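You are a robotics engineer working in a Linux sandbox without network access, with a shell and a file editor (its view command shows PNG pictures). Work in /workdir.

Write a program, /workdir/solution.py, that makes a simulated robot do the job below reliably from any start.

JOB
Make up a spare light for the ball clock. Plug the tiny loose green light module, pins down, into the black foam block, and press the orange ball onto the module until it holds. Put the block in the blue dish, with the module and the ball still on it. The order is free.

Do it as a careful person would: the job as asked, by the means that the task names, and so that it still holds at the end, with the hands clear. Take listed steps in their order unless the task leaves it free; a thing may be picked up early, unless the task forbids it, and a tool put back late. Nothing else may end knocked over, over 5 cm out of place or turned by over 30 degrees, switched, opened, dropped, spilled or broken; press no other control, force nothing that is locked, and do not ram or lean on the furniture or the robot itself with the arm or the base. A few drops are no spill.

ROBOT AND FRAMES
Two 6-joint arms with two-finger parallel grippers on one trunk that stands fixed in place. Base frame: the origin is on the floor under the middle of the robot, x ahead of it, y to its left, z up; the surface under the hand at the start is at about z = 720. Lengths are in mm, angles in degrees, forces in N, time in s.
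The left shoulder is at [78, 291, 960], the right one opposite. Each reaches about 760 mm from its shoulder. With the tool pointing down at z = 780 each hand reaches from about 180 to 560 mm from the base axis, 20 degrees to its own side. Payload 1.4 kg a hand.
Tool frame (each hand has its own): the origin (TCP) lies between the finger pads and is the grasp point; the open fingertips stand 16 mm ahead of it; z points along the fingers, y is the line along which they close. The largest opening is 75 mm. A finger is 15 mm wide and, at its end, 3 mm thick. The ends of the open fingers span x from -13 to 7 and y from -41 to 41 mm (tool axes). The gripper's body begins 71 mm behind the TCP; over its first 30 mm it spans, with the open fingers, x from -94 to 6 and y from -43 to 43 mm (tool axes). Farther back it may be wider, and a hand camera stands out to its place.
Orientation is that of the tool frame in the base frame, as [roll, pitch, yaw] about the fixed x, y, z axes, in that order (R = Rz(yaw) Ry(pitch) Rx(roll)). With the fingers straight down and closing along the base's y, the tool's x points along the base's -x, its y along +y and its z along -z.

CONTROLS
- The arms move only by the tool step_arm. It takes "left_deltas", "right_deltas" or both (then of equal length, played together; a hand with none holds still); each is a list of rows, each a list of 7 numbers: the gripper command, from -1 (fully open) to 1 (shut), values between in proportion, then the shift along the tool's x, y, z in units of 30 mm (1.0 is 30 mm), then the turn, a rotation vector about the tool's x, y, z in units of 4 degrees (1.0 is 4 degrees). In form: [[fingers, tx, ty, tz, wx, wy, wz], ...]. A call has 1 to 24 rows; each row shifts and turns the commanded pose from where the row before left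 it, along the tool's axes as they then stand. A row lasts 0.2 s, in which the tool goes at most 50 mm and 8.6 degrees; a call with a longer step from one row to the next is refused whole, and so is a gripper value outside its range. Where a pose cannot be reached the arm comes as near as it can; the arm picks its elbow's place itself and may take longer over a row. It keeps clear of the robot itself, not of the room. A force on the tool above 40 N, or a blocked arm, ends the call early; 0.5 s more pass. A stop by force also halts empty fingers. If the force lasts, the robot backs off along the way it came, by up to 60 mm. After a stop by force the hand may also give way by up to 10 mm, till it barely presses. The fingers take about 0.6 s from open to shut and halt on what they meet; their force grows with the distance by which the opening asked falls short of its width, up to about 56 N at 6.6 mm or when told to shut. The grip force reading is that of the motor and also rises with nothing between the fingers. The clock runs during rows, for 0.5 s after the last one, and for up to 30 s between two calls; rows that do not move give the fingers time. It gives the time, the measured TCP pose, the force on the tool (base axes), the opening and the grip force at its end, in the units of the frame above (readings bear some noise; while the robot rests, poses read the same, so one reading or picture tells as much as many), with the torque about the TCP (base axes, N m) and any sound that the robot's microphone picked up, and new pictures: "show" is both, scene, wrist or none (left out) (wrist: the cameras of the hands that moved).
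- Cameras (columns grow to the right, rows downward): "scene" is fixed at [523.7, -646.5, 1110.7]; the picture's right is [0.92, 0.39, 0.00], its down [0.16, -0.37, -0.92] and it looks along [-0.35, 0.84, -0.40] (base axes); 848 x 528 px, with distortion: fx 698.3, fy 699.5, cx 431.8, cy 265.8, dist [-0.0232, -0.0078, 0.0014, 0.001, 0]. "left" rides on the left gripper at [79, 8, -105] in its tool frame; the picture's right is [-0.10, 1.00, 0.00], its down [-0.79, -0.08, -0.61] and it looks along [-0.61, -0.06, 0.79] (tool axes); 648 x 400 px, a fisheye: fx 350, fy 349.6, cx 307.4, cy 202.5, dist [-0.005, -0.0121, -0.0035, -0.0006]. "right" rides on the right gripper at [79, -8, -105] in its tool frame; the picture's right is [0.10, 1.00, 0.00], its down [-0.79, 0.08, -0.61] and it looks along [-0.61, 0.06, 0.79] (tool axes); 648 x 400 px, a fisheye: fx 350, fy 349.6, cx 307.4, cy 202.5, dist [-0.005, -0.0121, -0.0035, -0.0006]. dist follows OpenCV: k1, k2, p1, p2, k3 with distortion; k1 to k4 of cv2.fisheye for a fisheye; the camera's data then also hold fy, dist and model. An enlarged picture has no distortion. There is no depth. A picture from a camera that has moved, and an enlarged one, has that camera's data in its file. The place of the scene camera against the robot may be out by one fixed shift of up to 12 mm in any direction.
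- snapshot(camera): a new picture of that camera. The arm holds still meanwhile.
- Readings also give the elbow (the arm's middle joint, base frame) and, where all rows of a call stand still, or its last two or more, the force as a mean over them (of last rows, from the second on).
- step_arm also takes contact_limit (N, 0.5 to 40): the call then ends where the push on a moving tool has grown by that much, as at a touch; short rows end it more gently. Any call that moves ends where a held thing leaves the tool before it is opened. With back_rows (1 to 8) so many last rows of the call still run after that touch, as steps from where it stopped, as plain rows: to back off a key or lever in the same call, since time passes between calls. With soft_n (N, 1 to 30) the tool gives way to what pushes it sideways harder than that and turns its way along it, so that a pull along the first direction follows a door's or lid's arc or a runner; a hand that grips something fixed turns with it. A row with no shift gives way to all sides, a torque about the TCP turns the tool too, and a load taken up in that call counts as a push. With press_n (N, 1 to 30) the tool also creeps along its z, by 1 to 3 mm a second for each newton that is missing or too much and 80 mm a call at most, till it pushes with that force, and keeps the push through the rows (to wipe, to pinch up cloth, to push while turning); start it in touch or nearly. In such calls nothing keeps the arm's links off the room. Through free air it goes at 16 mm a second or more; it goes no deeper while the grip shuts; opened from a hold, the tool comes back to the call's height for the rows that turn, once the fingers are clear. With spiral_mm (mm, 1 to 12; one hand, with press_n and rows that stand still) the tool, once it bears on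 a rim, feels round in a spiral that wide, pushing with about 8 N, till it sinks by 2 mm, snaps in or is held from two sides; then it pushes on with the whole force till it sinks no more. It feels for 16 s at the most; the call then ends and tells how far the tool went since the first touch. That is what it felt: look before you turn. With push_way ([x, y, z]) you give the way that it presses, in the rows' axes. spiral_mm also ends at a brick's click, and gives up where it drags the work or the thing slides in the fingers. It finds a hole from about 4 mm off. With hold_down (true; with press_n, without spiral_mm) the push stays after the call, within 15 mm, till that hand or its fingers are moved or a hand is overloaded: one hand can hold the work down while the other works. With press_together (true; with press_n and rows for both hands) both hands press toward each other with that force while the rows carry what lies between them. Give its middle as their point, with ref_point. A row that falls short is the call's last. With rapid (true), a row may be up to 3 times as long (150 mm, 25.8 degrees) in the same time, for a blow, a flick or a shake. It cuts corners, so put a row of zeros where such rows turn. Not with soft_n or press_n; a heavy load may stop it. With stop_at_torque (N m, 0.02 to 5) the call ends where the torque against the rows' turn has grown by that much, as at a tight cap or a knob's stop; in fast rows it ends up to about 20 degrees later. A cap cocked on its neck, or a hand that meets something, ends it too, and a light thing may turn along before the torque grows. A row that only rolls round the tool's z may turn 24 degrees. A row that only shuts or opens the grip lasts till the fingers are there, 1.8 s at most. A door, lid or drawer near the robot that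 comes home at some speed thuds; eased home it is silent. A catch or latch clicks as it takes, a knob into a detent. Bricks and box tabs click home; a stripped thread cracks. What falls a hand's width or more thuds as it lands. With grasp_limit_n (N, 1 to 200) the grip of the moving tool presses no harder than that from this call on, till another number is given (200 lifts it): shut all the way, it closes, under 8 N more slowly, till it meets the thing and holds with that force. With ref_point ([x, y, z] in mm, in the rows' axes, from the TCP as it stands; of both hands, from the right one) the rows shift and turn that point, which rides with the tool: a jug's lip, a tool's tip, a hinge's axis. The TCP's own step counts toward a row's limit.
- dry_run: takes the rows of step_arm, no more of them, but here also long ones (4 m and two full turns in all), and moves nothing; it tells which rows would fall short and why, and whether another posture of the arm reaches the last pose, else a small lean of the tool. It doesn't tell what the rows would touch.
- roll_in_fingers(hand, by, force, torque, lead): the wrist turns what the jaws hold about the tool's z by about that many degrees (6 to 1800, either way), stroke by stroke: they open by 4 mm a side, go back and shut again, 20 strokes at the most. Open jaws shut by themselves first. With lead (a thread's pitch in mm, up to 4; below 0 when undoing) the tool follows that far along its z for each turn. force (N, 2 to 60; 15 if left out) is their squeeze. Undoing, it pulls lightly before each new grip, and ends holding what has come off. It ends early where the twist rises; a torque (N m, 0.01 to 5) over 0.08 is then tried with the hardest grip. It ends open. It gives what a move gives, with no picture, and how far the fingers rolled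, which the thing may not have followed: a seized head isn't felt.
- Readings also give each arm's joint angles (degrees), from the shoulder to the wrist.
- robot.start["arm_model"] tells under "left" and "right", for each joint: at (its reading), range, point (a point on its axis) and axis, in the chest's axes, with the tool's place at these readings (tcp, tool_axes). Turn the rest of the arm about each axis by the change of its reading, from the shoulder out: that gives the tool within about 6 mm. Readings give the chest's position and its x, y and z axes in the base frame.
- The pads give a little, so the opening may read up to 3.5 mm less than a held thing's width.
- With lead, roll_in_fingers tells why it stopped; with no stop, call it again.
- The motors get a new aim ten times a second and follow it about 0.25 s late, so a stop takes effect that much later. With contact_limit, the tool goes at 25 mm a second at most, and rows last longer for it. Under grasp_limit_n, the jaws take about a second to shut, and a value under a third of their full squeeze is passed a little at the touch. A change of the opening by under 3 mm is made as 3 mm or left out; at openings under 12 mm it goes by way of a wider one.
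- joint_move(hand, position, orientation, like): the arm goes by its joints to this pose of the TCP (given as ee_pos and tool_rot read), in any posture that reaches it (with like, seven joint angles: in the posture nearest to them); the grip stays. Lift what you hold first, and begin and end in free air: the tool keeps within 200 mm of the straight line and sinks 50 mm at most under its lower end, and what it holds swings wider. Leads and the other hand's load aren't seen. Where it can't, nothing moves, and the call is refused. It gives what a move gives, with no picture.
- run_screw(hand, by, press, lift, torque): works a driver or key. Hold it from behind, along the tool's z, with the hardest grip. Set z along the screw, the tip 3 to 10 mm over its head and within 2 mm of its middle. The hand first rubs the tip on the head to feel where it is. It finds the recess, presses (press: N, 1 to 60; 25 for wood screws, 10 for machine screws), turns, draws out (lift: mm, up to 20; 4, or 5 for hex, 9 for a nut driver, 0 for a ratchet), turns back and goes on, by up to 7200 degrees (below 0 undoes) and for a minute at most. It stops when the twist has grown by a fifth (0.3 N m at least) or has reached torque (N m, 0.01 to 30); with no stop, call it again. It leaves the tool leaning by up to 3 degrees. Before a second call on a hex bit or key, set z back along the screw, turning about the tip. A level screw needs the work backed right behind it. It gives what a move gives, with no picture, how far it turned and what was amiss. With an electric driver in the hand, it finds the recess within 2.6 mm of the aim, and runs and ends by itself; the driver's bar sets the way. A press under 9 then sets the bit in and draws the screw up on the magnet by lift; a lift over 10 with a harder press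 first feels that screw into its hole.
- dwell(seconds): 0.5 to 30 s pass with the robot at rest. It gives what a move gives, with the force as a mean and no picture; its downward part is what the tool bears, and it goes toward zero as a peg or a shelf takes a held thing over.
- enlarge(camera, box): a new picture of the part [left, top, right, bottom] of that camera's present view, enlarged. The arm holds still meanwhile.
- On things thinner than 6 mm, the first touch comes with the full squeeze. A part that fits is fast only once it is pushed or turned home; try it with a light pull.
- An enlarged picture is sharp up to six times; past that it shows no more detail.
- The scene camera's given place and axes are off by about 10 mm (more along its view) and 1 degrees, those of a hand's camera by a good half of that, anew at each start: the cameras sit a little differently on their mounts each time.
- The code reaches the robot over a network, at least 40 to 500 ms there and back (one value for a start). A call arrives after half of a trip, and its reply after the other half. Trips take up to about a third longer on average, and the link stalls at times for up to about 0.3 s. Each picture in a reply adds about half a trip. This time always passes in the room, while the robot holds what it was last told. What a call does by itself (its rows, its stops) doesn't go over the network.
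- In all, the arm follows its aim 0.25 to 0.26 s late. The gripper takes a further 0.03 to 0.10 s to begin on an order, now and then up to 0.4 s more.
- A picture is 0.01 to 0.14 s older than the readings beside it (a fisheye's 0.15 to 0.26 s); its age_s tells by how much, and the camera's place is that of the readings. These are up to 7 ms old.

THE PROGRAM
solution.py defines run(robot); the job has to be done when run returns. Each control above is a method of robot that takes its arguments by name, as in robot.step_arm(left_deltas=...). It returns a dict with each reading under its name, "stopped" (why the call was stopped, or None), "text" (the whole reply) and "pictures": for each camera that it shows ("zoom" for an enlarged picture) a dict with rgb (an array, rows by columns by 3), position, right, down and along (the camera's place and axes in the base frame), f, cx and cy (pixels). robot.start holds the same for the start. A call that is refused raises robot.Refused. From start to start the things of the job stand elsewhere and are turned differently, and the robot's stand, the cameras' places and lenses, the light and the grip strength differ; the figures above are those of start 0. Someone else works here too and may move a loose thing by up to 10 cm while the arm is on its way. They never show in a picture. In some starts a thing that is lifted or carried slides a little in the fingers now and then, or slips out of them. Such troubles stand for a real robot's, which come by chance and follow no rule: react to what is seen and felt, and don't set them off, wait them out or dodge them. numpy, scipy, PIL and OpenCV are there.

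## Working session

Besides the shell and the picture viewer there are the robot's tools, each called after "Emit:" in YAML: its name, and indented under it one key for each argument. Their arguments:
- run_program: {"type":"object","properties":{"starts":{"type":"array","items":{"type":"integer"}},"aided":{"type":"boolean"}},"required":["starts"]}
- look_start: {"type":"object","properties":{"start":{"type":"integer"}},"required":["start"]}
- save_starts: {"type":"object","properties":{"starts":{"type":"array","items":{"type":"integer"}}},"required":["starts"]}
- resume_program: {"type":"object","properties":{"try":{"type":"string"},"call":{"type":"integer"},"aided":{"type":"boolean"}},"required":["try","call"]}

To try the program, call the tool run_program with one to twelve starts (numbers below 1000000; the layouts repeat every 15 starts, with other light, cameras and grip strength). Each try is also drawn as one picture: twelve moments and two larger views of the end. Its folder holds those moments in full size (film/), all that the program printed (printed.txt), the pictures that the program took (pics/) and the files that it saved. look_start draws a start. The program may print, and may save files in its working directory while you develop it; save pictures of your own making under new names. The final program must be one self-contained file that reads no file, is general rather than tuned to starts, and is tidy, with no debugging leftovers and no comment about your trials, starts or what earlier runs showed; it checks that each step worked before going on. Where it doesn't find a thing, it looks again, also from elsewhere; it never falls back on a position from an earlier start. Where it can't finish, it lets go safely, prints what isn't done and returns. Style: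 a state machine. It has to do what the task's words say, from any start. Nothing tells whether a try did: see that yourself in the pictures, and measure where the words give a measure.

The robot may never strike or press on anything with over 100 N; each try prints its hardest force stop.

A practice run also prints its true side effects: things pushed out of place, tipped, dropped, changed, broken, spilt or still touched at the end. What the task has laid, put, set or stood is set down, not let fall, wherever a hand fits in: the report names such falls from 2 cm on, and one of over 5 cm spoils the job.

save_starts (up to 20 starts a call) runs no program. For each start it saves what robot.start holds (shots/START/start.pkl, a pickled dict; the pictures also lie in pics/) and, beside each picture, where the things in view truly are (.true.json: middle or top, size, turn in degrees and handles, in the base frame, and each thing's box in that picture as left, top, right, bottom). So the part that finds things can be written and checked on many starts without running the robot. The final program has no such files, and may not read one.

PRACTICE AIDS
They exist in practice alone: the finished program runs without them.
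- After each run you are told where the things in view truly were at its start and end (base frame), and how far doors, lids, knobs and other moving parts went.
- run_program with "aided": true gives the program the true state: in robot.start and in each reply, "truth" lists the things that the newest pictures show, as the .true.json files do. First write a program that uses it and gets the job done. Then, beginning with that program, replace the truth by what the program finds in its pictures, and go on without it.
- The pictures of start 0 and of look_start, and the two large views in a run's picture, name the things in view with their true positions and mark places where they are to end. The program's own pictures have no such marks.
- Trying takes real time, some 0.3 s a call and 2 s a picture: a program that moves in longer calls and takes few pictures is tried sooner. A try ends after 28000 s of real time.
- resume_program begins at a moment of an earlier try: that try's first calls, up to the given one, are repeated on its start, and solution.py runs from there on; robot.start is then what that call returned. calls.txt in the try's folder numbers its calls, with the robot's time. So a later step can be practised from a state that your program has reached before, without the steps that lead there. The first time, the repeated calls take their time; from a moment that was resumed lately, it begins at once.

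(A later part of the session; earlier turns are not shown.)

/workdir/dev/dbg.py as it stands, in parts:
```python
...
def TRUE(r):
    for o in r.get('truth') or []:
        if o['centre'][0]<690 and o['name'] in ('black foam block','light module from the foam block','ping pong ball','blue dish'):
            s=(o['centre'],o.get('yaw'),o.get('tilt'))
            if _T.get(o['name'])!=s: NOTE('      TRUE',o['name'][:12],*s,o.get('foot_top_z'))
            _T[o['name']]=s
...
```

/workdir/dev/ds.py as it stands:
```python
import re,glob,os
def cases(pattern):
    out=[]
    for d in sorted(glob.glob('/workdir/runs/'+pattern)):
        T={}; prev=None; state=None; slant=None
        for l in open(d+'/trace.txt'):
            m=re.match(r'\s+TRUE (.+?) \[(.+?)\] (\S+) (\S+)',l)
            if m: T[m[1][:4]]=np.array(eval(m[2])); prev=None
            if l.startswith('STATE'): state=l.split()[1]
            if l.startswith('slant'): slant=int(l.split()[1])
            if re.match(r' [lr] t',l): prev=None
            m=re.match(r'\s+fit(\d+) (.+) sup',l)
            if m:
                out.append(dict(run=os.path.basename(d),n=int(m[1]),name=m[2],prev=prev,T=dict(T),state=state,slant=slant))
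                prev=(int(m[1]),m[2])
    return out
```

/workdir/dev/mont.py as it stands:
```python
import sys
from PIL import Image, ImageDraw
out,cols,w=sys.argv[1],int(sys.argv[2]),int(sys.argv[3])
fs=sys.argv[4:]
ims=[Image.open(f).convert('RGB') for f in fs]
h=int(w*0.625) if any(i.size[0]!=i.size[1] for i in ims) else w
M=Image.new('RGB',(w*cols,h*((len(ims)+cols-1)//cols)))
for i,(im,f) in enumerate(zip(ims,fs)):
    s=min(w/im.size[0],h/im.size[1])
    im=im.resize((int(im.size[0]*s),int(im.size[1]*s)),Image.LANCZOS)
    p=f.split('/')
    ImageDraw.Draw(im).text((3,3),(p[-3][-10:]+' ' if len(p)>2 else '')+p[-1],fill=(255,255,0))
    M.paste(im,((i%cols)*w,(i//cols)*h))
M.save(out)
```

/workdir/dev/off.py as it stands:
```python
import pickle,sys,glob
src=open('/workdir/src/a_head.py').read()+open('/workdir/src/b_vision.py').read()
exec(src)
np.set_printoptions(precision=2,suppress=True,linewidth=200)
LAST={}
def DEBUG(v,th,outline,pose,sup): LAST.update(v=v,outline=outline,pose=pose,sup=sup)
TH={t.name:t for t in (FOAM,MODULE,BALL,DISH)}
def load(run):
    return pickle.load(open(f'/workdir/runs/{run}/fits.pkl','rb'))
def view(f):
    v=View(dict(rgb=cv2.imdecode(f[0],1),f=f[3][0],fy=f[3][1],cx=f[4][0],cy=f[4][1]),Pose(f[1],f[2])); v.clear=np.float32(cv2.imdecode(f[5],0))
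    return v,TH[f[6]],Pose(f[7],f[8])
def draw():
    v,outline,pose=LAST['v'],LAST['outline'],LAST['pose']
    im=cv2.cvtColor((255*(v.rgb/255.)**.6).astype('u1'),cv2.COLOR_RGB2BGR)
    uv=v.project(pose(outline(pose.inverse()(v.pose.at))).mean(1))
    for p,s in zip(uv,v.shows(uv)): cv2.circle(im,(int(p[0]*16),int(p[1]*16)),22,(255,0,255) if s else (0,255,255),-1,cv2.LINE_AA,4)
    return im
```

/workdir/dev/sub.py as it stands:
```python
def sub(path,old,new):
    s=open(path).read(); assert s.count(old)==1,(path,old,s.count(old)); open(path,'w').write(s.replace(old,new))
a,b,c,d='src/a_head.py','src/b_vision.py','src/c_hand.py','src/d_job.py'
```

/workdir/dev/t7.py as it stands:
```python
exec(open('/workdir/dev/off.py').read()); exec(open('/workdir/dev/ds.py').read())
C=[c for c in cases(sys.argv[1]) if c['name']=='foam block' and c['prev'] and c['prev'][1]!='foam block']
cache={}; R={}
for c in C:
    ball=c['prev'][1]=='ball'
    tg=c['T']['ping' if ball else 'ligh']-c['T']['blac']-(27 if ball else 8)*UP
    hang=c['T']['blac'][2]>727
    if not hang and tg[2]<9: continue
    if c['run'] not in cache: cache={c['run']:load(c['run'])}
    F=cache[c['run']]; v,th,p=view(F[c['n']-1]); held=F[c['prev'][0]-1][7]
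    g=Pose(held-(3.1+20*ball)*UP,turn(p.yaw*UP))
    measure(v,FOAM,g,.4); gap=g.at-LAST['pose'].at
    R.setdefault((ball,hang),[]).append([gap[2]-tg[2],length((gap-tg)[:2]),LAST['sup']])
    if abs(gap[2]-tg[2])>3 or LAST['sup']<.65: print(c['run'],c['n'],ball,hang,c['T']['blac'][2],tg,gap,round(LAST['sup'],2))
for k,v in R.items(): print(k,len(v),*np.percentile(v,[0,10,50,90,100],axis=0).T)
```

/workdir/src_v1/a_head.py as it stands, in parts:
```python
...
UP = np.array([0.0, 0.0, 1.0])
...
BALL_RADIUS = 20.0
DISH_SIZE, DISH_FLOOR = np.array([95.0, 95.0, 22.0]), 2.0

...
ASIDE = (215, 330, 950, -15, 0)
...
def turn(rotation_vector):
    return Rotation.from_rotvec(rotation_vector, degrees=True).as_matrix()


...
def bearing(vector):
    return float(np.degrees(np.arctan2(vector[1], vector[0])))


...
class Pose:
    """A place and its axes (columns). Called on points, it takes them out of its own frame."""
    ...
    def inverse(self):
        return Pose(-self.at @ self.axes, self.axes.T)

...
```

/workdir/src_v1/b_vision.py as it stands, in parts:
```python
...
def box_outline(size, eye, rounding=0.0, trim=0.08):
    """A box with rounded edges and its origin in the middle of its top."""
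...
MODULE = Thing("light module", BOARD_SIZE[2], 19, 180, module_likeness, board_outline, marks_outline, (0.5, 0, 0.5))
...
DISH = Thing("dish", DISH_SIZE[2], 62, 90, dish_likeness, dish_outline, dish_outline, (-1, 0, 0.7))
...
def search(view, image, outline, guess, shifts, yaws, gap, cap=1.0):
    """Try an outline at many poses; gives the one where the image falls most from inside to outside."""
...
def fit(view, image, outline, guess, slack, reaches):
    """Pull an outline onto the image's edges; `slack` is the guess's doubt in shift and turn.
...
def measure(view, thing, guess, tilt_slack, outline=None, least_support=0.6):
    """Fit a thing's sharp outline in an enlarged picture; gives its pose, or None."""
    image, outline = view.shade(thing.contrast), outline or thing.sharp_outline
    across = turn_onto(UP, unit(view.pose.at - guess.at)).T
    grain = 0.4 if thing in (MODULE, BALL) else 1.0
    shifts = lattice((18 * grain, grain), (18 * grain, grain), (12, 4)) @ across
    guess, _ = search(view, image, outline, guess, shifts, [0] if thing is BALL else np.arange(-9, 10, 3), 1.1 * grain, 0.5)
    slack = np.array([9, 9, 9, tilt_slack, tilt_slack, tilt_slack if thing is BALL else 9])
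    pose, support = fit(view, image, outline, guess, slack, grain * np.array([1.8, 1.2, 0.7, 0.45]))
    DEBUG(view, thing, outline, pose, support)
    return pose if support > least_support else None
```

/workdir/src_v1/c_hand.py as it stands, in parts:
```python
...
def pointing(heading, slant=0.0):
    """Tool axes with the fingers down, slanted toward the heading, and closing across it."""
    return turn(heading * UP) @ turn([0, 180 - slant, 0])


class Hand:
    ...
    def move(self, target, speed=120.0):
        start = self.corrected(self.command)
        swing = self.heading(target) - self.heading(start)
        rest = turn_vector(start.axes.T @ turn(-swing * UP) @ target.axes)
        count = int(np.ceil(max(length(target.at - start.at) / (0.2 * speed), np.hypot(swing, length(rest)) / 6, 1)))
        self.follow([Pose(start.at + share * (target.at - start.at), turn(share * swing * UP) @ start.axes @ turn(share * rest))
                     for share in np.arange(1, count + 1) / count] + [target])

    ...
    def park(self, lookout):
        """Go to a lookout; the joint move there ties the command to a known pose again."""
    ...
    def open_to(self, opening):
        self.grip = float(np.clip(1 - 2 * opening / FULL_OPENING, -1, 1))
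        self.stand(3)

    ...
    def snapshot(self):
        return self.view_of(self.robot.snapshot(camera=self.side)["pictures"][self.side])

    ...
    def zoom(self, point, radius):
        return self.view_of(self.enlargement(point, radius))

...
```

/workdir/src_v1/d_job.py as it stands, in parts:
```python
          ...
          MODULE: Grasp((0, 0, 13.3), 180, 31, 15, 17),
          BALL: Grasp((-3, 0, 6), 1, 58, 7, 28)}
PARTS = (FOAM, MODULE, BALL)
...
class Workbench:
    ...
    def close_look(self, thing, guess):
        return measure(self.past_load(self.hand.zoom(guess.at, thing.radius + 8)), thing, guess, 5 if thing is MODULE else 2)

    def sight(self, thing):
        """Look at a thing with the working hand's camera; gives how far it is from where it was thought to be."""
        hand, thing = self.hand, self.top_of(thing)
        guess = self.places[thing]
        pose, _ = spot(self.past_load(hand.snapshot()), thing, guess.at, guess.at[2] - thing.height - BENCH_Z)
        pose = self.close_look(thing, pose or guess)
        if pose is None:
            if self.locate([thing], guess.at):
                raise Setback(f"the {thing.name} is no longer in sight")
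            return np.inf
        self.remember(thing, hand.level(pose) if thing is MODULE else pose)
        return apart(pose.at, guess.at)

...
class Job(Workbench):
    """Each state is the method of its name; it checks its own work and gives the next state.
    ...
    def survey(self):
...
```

```bash
cd /workdir && python dev/mont.py dev/a.png 3 560 runs/038_start14/fit_030.jpg runs/038_start14/fit_040.jpg runs/038_start23/fit_026.jpg runs/038_start20/fit_039.jpg runs/038_start21/fit_033.jpg $(grep -A30 'STATE PUT_IN' runs/038_start23/trace.txt | grep 'dish sup' | sed -n 2p | sed -E 's/ *fit([0-9]+).*/runs\/038_start23\/fit_0\1.jpg/'); awk '/STATE PUT_IN/{f=1} f' runs/038_start23/trace.txt | grep -v -E 'TRUE (light|black)' | cut -c1-110; grep -B6 -A12 -m1 'STATE CHECK' runs/038_start14/trace.txt | grep -v -E 'TRUE (light|black)'| cut -c1-140
```

```text
STATE PUT_IN_DISH
 r t213.9 n10 at[411.8  92.9 802.6] lead[1.4 3.3 9.6] Fz-1.8 w38.8 g16.3   
      TRUE ping pong ba [418.0, 74.0, 785.0] -91.0 0 [765.0, 805.0]
 r t216.5 n9 at[389.6  -2.2 799.8] lead[3.3 0.1 5.4] Fz-1.4 w38.8 g16.0   
      TRUE ping pong ba [394.0, -18.0, 785.0] -97.0 1 [765.0, 805.0]
   fit38 ball sup 1.00 at [391.4  -0.5 794.1] yaw -137.6 tilt 161.3
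hold [-0.5  0.   6.2] [ 0.  0. -0.]
   fit39 dish sup 0.96 at [431.  -69.9 745.7] yaw 83.8 tilt 5.3
 r t219.5 n7 at[425.7 -71.  799.8] lead[ 3.1 -0.3  5.3] Fz0.2 w38.8 g16.4   
      TRUE ping pong ba [428.0, -83.0, 787.0] -107.0 0 [767.0, 807.0]
   fit40 dish sup 0.86 at [434.9 -72.4 745. ] yaw 84.0 tilt 5.8
 r t222.2 n8 at[430.4 -75.6 768.1] lead[ 0.  -0.9 -4. ] Fz0.4 w38.8 g16.2   
      TRUE ping pong ba [433.0, -88.0, 756.0] -108.0 0 [736.0, 776.0]
 r t223.8 n4 at[430.8 -73.6 769.4] lead[3.9 2.8 4.7] Fz-1.0 w38.8 g15.9   
      TRUE ping pong ba [433.0, -87.0, 756.0] -108.0 0 [736.0, 776.0]
 r t225.6 n5 at[433.3 -73.4 764.8] lead[ -4.1  -3.9 -10.1] Fz4.3 w38.8 g16.3   
      TRUE ping pong ba [436.0, -86.0, 753.0] -108.0 1 [733.0, 773.0]
 r t227.1 n3 at[432.9 -74.7 764.1] lead[-3.7 -2.6 -9.4] Fz3.1 w56.8 g0.1   
      TRUE ping pong ba [436.0, -86.0, 753.0] -108.0 0 [734.0, 773.0]
 r t229.4 n8 at[414.7 -86.7 829.5] lead[-1.5 -0.7  4.4] Fz-0.7 w56.8 g0.0   
STATE CHECK
   fit41 dish sup 0.75 at [436.4 -69.3 748.3] yaw -7.2 tilt 4.5
   fit42 ball sup 1.00 at [440.1 -68.3 763.5] yaw -0.2 tilt 0.0
check [3.7 1.  4.1]
 r t232.7 n7 at[ 291.9 -177.   981.3] lead[-1.9 -3.  -1.3] Fz1.6 w56.8 g0.0   
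 r t233.5 n0 at[ 291.3 -177.6  980.1] lead[-1.3 -2.4 -0.1] Fz1.4 w56.8 g0.0   
 l t311.4 n2 at[ 318.7 -164.   764.8] lead[ -2.2   0.5 -10.3] Fz2.5 w38.7 g18.9   
 l t313.6 n3 at[ 318.8 -164.6  763.6] lead[-2.3  1.1 -9.1] Fz2.0 w57.0 g0.1   
      TRUE ping pong ba [331.0, -145.0, 753.0] -120.0 0 [734.0, 773.0]
 l t316.5 n8 at[ 312.9 -152.5  832.1] lead[ 0.2 -2.4  5.8] Fz-1.3 w57.0 g0.0   
STATE CHECK
   fit40 dish sup 0.20 at [ 322.  -162.   757.8] yaw 42.7 tilt 1.7
locate dish [(array([ 319.9, -168.2]), 0.92), (array([ 348.6, -123.9]), 1.0)]
STATE RECOVER
 l t323.8 n10 at[ 312.8 -152.6  832.5] lead[ 0.3 -2.3  5.4] Fz-2.0 w57.0 g0.0   
STATE PUT_BACK
STATE SURVEY
 l t327.8 n13 at[381.9 239.4 944.1] lead[-1.9  0.6  5.9] Fz-1.4 w57.0 g0.1   
 l t328.9 n0 at[381.6 239.8 947.8] lead[-1.6  0.2  2.2] Fz-0.1 w57.0 g0.1   
 r t332.1 n9 at[ 380.  -239.4  950.7] lead[ 0.  -0.6 -0.7] Fz1.0 w38.1 g0.1   
 r t333.2 n0 at[ 380.3 -240.1  950.8] lead[-0.3  0.1 -0.8] Fz0.5 w38.1 g0.0   
locate ball [(array([ 314.5, -174.5]), 0.97), (array([ 339.2, -124.6]), 1.0), (array([ 327. , -139.8]), 0.59)]
locate dish [(array([ 314. , -151.4]), 0.82), (array([ 341. , -123.3]), 0.97)]
```

View /workdir/dev/a.png

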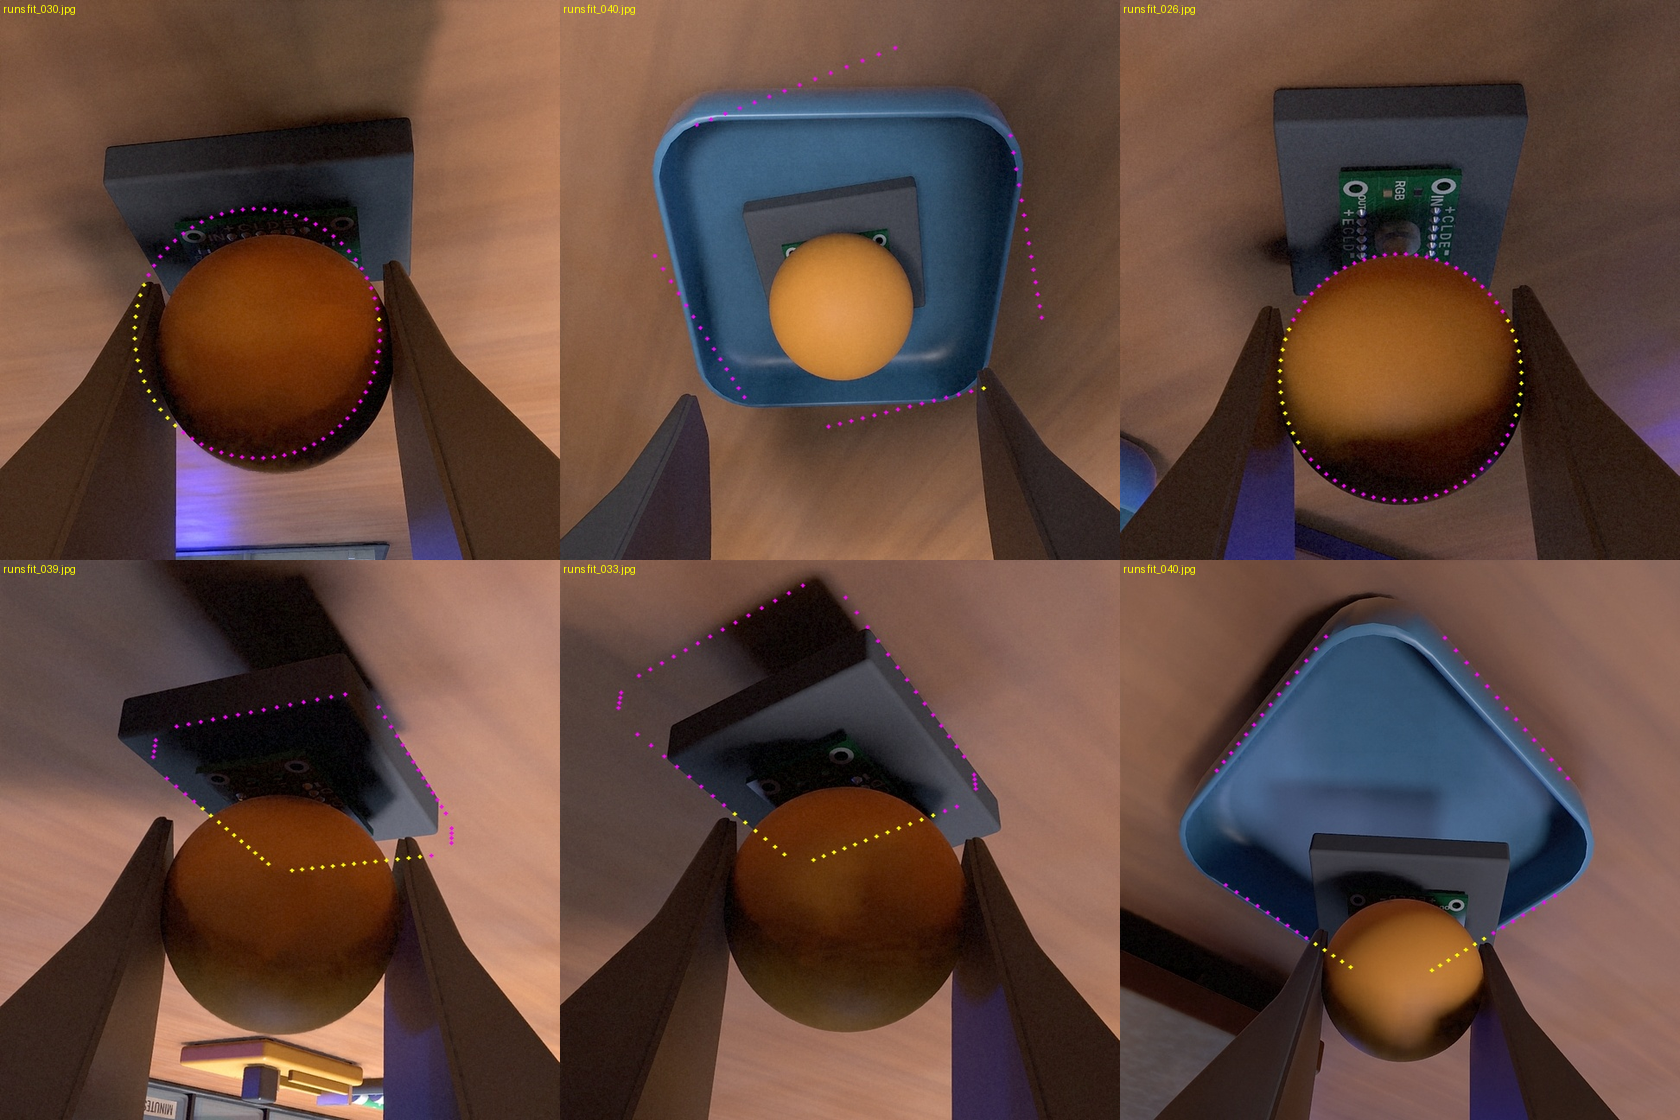

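```bash
cd /workdir && python - <<'E'
exec(open('dev/sub.py').read())
sub(b,'''    guess, _ = search(view, image, outline, guess, shifts, [0] if''','''    found, _ = search(view, image, outline, guess, shifts, [0] if''')
sub(b,'''    pose, support = fit(view, image, outline, guess, slack, grain * np.array([1.8, 1.2, 0.7, 0.45]))
    DEBUG''','''    fits = [fit(view, image, outline, start, slack, grain * np.array([1.8, 1.2, 0.7, 0.45])) for start in (found, guess)]
    pose, support = max(fits, key=lambda result: result[1])
    DEBUG''')
sub(d,'''        pose = self.close_look(thing, pose or guess)
''','''        pose = (pose and self.close_look(thing, pose)) or self.close_look(thing, guess)
''')
E
python dev/t7.py '03[78]_*' | grep -v 'False False'
cat > dev/t8.py <<'E'
exec(open('/workdir/dev/off.py').read()); exec(open('/workdir/dev/ds.py').read())
import dataclasses
A=cases('03[78]_*'); R={}
def rim(eye,w): 
    return np.concatenate([box_outline(np.array([w,w,0.]),eye,trim=.2)])
V={'now':((-1,0,.7),dish_outline,2),'stiff':((-1,0,.7),dish_outline,.2),'c.3':((-1,0,.3),dish_outline,.2),'c.3s':((-1,0,.3),dish_outline,2),
   'c0':((-1,0,0.01),dish_outline,.2),'h.9':((-1,0,.3),lambda e:box_outline(DISH_SIZE*[1,1,.9],e,trim=.2),.2),
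   'h.7':((-1,0,.3),lambda e:box_outline(DISH_SIZE*[1,1,.7],e,trim=.2),.2)}
for i,c in enumerate(A):
    if c['name']!='dish': continue
    F=load(c['run']); v,th,p=view(F[c['n']-1])
    if F[c['n']-1][9]<.5: continue
    if c['state']=='CHECK': ball=F[c['n']][7]
    else:
        k=c['n']-2
        while F[k][6]!='ball': k-=1
        ball=v.pose(Pose(F[k][1],F[k][2]).inverse()(F[k][7]))
    true=ball-c['T']['ping']+c['T']['blue']+11*UP; Rr=turn(bearing(ball-v.pose.at)*UP)
    for k,(con,out,sl) in V.items():
        measure(v,dataclasses.replace(DISH,contrast=con),Pose(p.at,turn(p.yaw*UP)),sl,out)
        R.setdefault(k,[]).append([*((LAST['pose'].at-true)@Rr),LAST['pose'].tilt,LAST['sup']])
for k,E in R.items(): E=np.array(E); print(k,len(E),'mean',E.mean(0),'std',E.std(0),'max',abs(E).max(0),E[:,4].min().round(2))
E
python dev/t8.py
```

```text
037_start10 46 True True 740.0 [ 0. -1.  0.] [ 2.74 -1.38 -2.87] 0.64
(False, np.False_) 38 [-37.6  -18.64  -0.36   0.95   1.47] [ 0.33  0.42  1.14 66.47 76.31] [0.   0.   0.96 1.   1.  ]
(False, np.True_) 15 [-0.36 -0.15  0.07  0.92  1.05] [0.02 0.06 0.16 0.62 0.73] [0.76 0.79 0.98 1.   1.  ]
(True, np.False_) 38 [-1.85 -1.58 -0.95 -0.49 -0.08] [0.15 0.31 1.07 1.95 4.01] [0.72 0.82 0.91 0.96 1.  ]
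(True, np.True_) 15 [-2.87 -1.5  -0.44  0.24  0.96] [0.14 0.29 0.71 1.07 2.77] [0.64 0.7  0.81 0.93 1.  ]
now 47 mean [ 2.42 -0.46 -2.95  1.82  0.93] std [2.96 1.96 2.35 1.19 0.06] max [ 8.18  6.98 12.05  5.3   1.  ] 0.73
stiff 47 mean [ 2.24 -0.36 -2.56  0.09  0.83] std [2.85 1.76 2.47 0.04 0.13] max [ 7.54  5.14 12.18  0.2   1.  ] 0.52
c.3 47 mean [ 2.55 -0.71 -4.45  0.07  0.87] std [3.02 1.98 2.91 0.04 0.13] max [ 9.38  5.68 12.55  0.19  1.  ] 0.5
c.3s 47 mean [ 2.56 -0.75 -4.55  1.49  0.96] std [2.87 2.08 2.85 1.22 0.05] max [ 8.2   7.07 12.83  5.48  1.  ] 0.82
c0 47 mean [ 3.36 -1.04 -6.15  0.09  0.87] std [3.81 2.37 2.89 0.05 0.13] max [16.5   7.8  13.47  0.2   1.  ] 0.48
h.9 47 mean [ 2.99 -0.89 -4.58  0.09  0.88] std [3.1  2.43 2.88 0.05 0.12] max [10.35  7.83 12.69  0.22  1.  ] 0.5
h.7 47 mean [ 2.21 -0.79 -4.24  0.09  0.88] std [2.95 1.91 2.54 0.06 0.13] max [ 9.37  5.48 12.4   0.22  1.  ] 0.52
```

```bash
cd /workdir && sed -i 's/np.array(\[95.0, 95.0, 22.0\])/np.array([94.0, 94.0, 22.0])/' src/a_head.py && sed -i 's/Grasp((-3, 0, 6)/Grasp((-3, 0, 4)/' src/d_job.py; grep -n -E ' (9[0-9]|10[0-9]|11[0-9])\.[0-9]' runs/036_start5/calls.txt | grep -v dry_run | cut -c1-70 | head -24; grep -n 'locate light' runs/036_start5/trace.txt | head -5
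cat > dev/e9.py <<'E'
def run(robot):
    J=Job(robot); J.survey(); h=J.hand=J.hands[0]; J.hands[1].park(ASIDE)
    at=J.places[MODULE].at
    h.open_to(60)
    for i,(hd,sl,gap) in enumerate(((-40,0,70),(-40,0,25),(-40,25,25),(30,0,25))):
        h.move(Pose(at,pointing(hd,sl))@Pose([0,0,-13-gap]))
        cv2.imwrite(f'z{i}.png',h.zoom(at,38).rgb[...,::-1])
E
cat src/a_head.py dev/dbg.py src/b_vision.py src/c_hand.py src/d_job.py dev/e9.py > solution.py
```

```text
93:93 91.8 s step_arm
95:95 94.8 s step_arm
97:97 96.6 s step_arm
99:99 99.2 s step_arm
101:101 102.2 s step_arm
102:102 103.1 s joint_move
104:104 105.6 s step_arm
105:105 106.5 s joint_move
106:106 106.8 s snapshot
107:107 107.1 s snapshot
108:108 107.4 s snapshot
110:110 111.5 s step_arm
111:111 112.4 s joint_move
123:123 119.2 s step_arm
124:124 119.4 s snapshot
125:125 119.8 s enlarge
13:locate light module [(array([404.7,  64.6]), 0.99), (array([389.9,  54. ]), 0.93), (array([404.9,  70.9]), 1.0)]
51:locate light module [(array([405.7,  64.7]), 0.99), (array([387.6,  53.8]), 0.93), (array([405.2,  70.7]), 1.0)]
87:locate light module [(array([632.8, 363.6]), 0.91), (array([384.9,  44.1]), 0.95), (array([639.3, 355.4]), 0.74)]
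97:locate light module []
107:locate light module [(array([391.5,  57.1]), 0.75), (array([384.6,  54.6]), 0.86), (array([639.3, 355.4]), 0.73)]
```

Emit:
resume_program:
  try: "036_start5"
  call: 105
  aided: true

```text
start 5: the program crashed; ended at 107 s after 0 calls; force stops 0; side effects: led spare tipped; picture: runs/039_start5/film.png
truly, at the start (base frame, mm): black foam block middle [508.0, 105.0, 724.0], turned 102.0 degrees; light module from the foam block middle [395.0, 76.0, 724.0], turned -48.0 degrees; blue dish middle [457.0, -146.0, 731.0], turned 121.0 degrees; alkaline cell middle [568.0, 440.0, 729.0], turned -90.0 degrees; sponge middle [600.0, 555.0, 736.0]; alkaline cell middle [588.0, 440.0, 729.0], turned -90.0 degrees; red flat cell tub middle [580.0, 655.0, 745.0], turned -90.0 degrees; small cell tray middle [600.0, 440.0, 726.0], turned -90.0 degrees; rechargeable cell middle [608.0, 440.0, 729.0], turned -90.0 degrees; rechargeable cell middle [628.0, 440.0, 729.0], turned -90.0 degrees; cell tester middle [615.0, 310.0, 733.0], turned -90.0 degrees; tester contact slider middle [597.0, 278.0, 745.0], slid to -0.0 (shut 0.0, open 12.0); ping pong ball middle [580.0, -40.0, 740.0], turned -90.0 degrees
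truly, at the end (base frame, mm): black foam block middle [342.0, -1.0, 724.0], turned 78.0 degrees; light module from the foam block middle [389.0, 59.0, 724.0], turned 131.0 degrees; blue dish middle [457.0, -146.0, 731.0], turned 121.0 degrees; ping pong ball middle [580.0, -40.0, 740.0], turned -90.0 degrees; tester contact slider middle [597.0, 278.0, 745.0], slid to -0.0 (shut 0.0, open 12.0); cell tester middle [615.0, 310.0, 733.0], turned -90.0 degrees; green carrier board middle [645.0, -355.0, 757.0], turned -86.0 degrees; alkaline cell middle [568.0, 440.0, 729.0], turned -90.0 degrees
truly, parts that move: tester contact slider slides from 0 (shut) to 12 (open) mm: -0 at the start, -0 to -0 on the way, -0 at the end
Traceback (most recent call last):
  File "solution.py", line 1081, in run
    J=Job(robot); J.survey(); h=J.hand=J.hands[0]; J.hands[1].park(ASIDE)
  File "solution.py", line 935, in __init__
    super().__init__(robot)
    ~~~~~~~~~~~~~~~~^^^^^^^
  File "solution.py", line 649, in __init__
    self.hands = [Hand(robot, side) for side in ("left", "right")]
                  ~~~~^^^^^^^^^^^^^
  File "solution.py", line 432, in __init__
    self.eye = self.pose.inverse() @ View(robot.start["pictures"][side]).pose
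                                          ~~~~~~~~~~~~~~~~~~~~~~~^^^^^^
KeyError: 'left'
```

```bash
cd /workdir && cat > dev/tail.py <<'E'
_run=run
def run(robot):
    for s in ('left','right'):
        if s not in robot.start['pictures']: robot.start['pictures'][s]=robot.snapshot(camera=s)['pictures'][s]
    TRUE(robot.start)
    try: _run(robot)
    finally:
        import pickle; pickle.dump(_F,open('fits.pkl','wb'))
E
cat > exp.sh <<'E'
#!/bin/bash
cd /workdir; cat src/a_head.py dev/dbg.py src/b_vision.py src/c_hand.py src/d_job.py "$@" dev/tail.py > solution.py; python -m py_compile solution.py
E
chmod +x exp.sh; ./exp.sh dev/e9.py
```

```text
(no output)
```

Emit:
resume_program:
  try: "036_start5"
  call: 105
  aided: true

```text
start 5: the program ran to its end; ended at 134 s after 30 calls; force stops 0; side effects: led spare tipped; picture: runs/040_start5/film.png
truly, at the start (base frame, mm): black foam block middle [508.0, 105.0, 724.0], turned 102.0 degrees; light module from the foam block middle [395.0, 76.0, 724.0], turned -48.0 degrees; blue dish middle [457.0, -146.0, 731.0], turned 121.0 degrees; alkaline cell middle [568.0, 440.0, 729.0], turned -90.0 degrees; sponge middle [600.0, 555.0, 736.0]; alkaline cell middle [588.0, 440.0, 729.0], turned -90.0 degrees; red flat cell tub middle [580.0, 655.0, 745.0], turned -90.0 degrees; small cell tray middle [600.0, 440.0, 726.0], turned -90.0 degrees; rechargeable cell middle [608.0, 440.0, 729.0], turned -90.0 degrees; rechargeable cell middle [628.0, 440.0, 729.0], turned -90.0 degrees; cell tester middle [615.0, 310.0, 733.0], turned -90.0 degrees; tester contact slider middle [597.0, 278.0, 745.0], slid to -0.0 (shut 0.0, open 12.0); ping pong ball middle [580.0, -40.0, 740.0],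 turned -90.0 degrees
truly, at the end (base frame, mm): black foam block middle [342.0, -1.0, 724.0], turned 78.0 degrees; light module from the foam block middle [389.0, 59.0, 724.0], turned 131.0 degrees; blue dish middle [457.0, -146.0, 731.0], turned 121.0 degrees; ping pong ball middle [580.0, -40.0, 740.0], turned -90.0 degrees; tester contact slider middle [597.0, 278.0, 745.0], slid to -0.0 (shut 0.0, open 12.0); cell tester middle [615.0, 310.0, 733.0], turned -90.0 degrees; yellow jumper wire middle [801.0, -6.0, 749.0]; alkaline cell middle [568.0, 440.0, 729.0], turned -90.0 degrees; alkaline cell middle [588.0, 440.0, 729.0], turned -90.0 degrees; small cell tray middle [600.0, 440.0, 726.0], turned -90.0 degrees; rechargeable cell middle [608.0, 440.0, 729.0], turned -90.0 degrees
truly, parts that move: tester contact slider slides from 0 (shut) to 12 (open) mm: -0 at the start, -0 to -0 on the way, -0 at the end
```

```bash
cd /workdir && python dev/mont.py dev/a.png 2 640 runs/040_start5/z?.png
```

```text
(no output)
```

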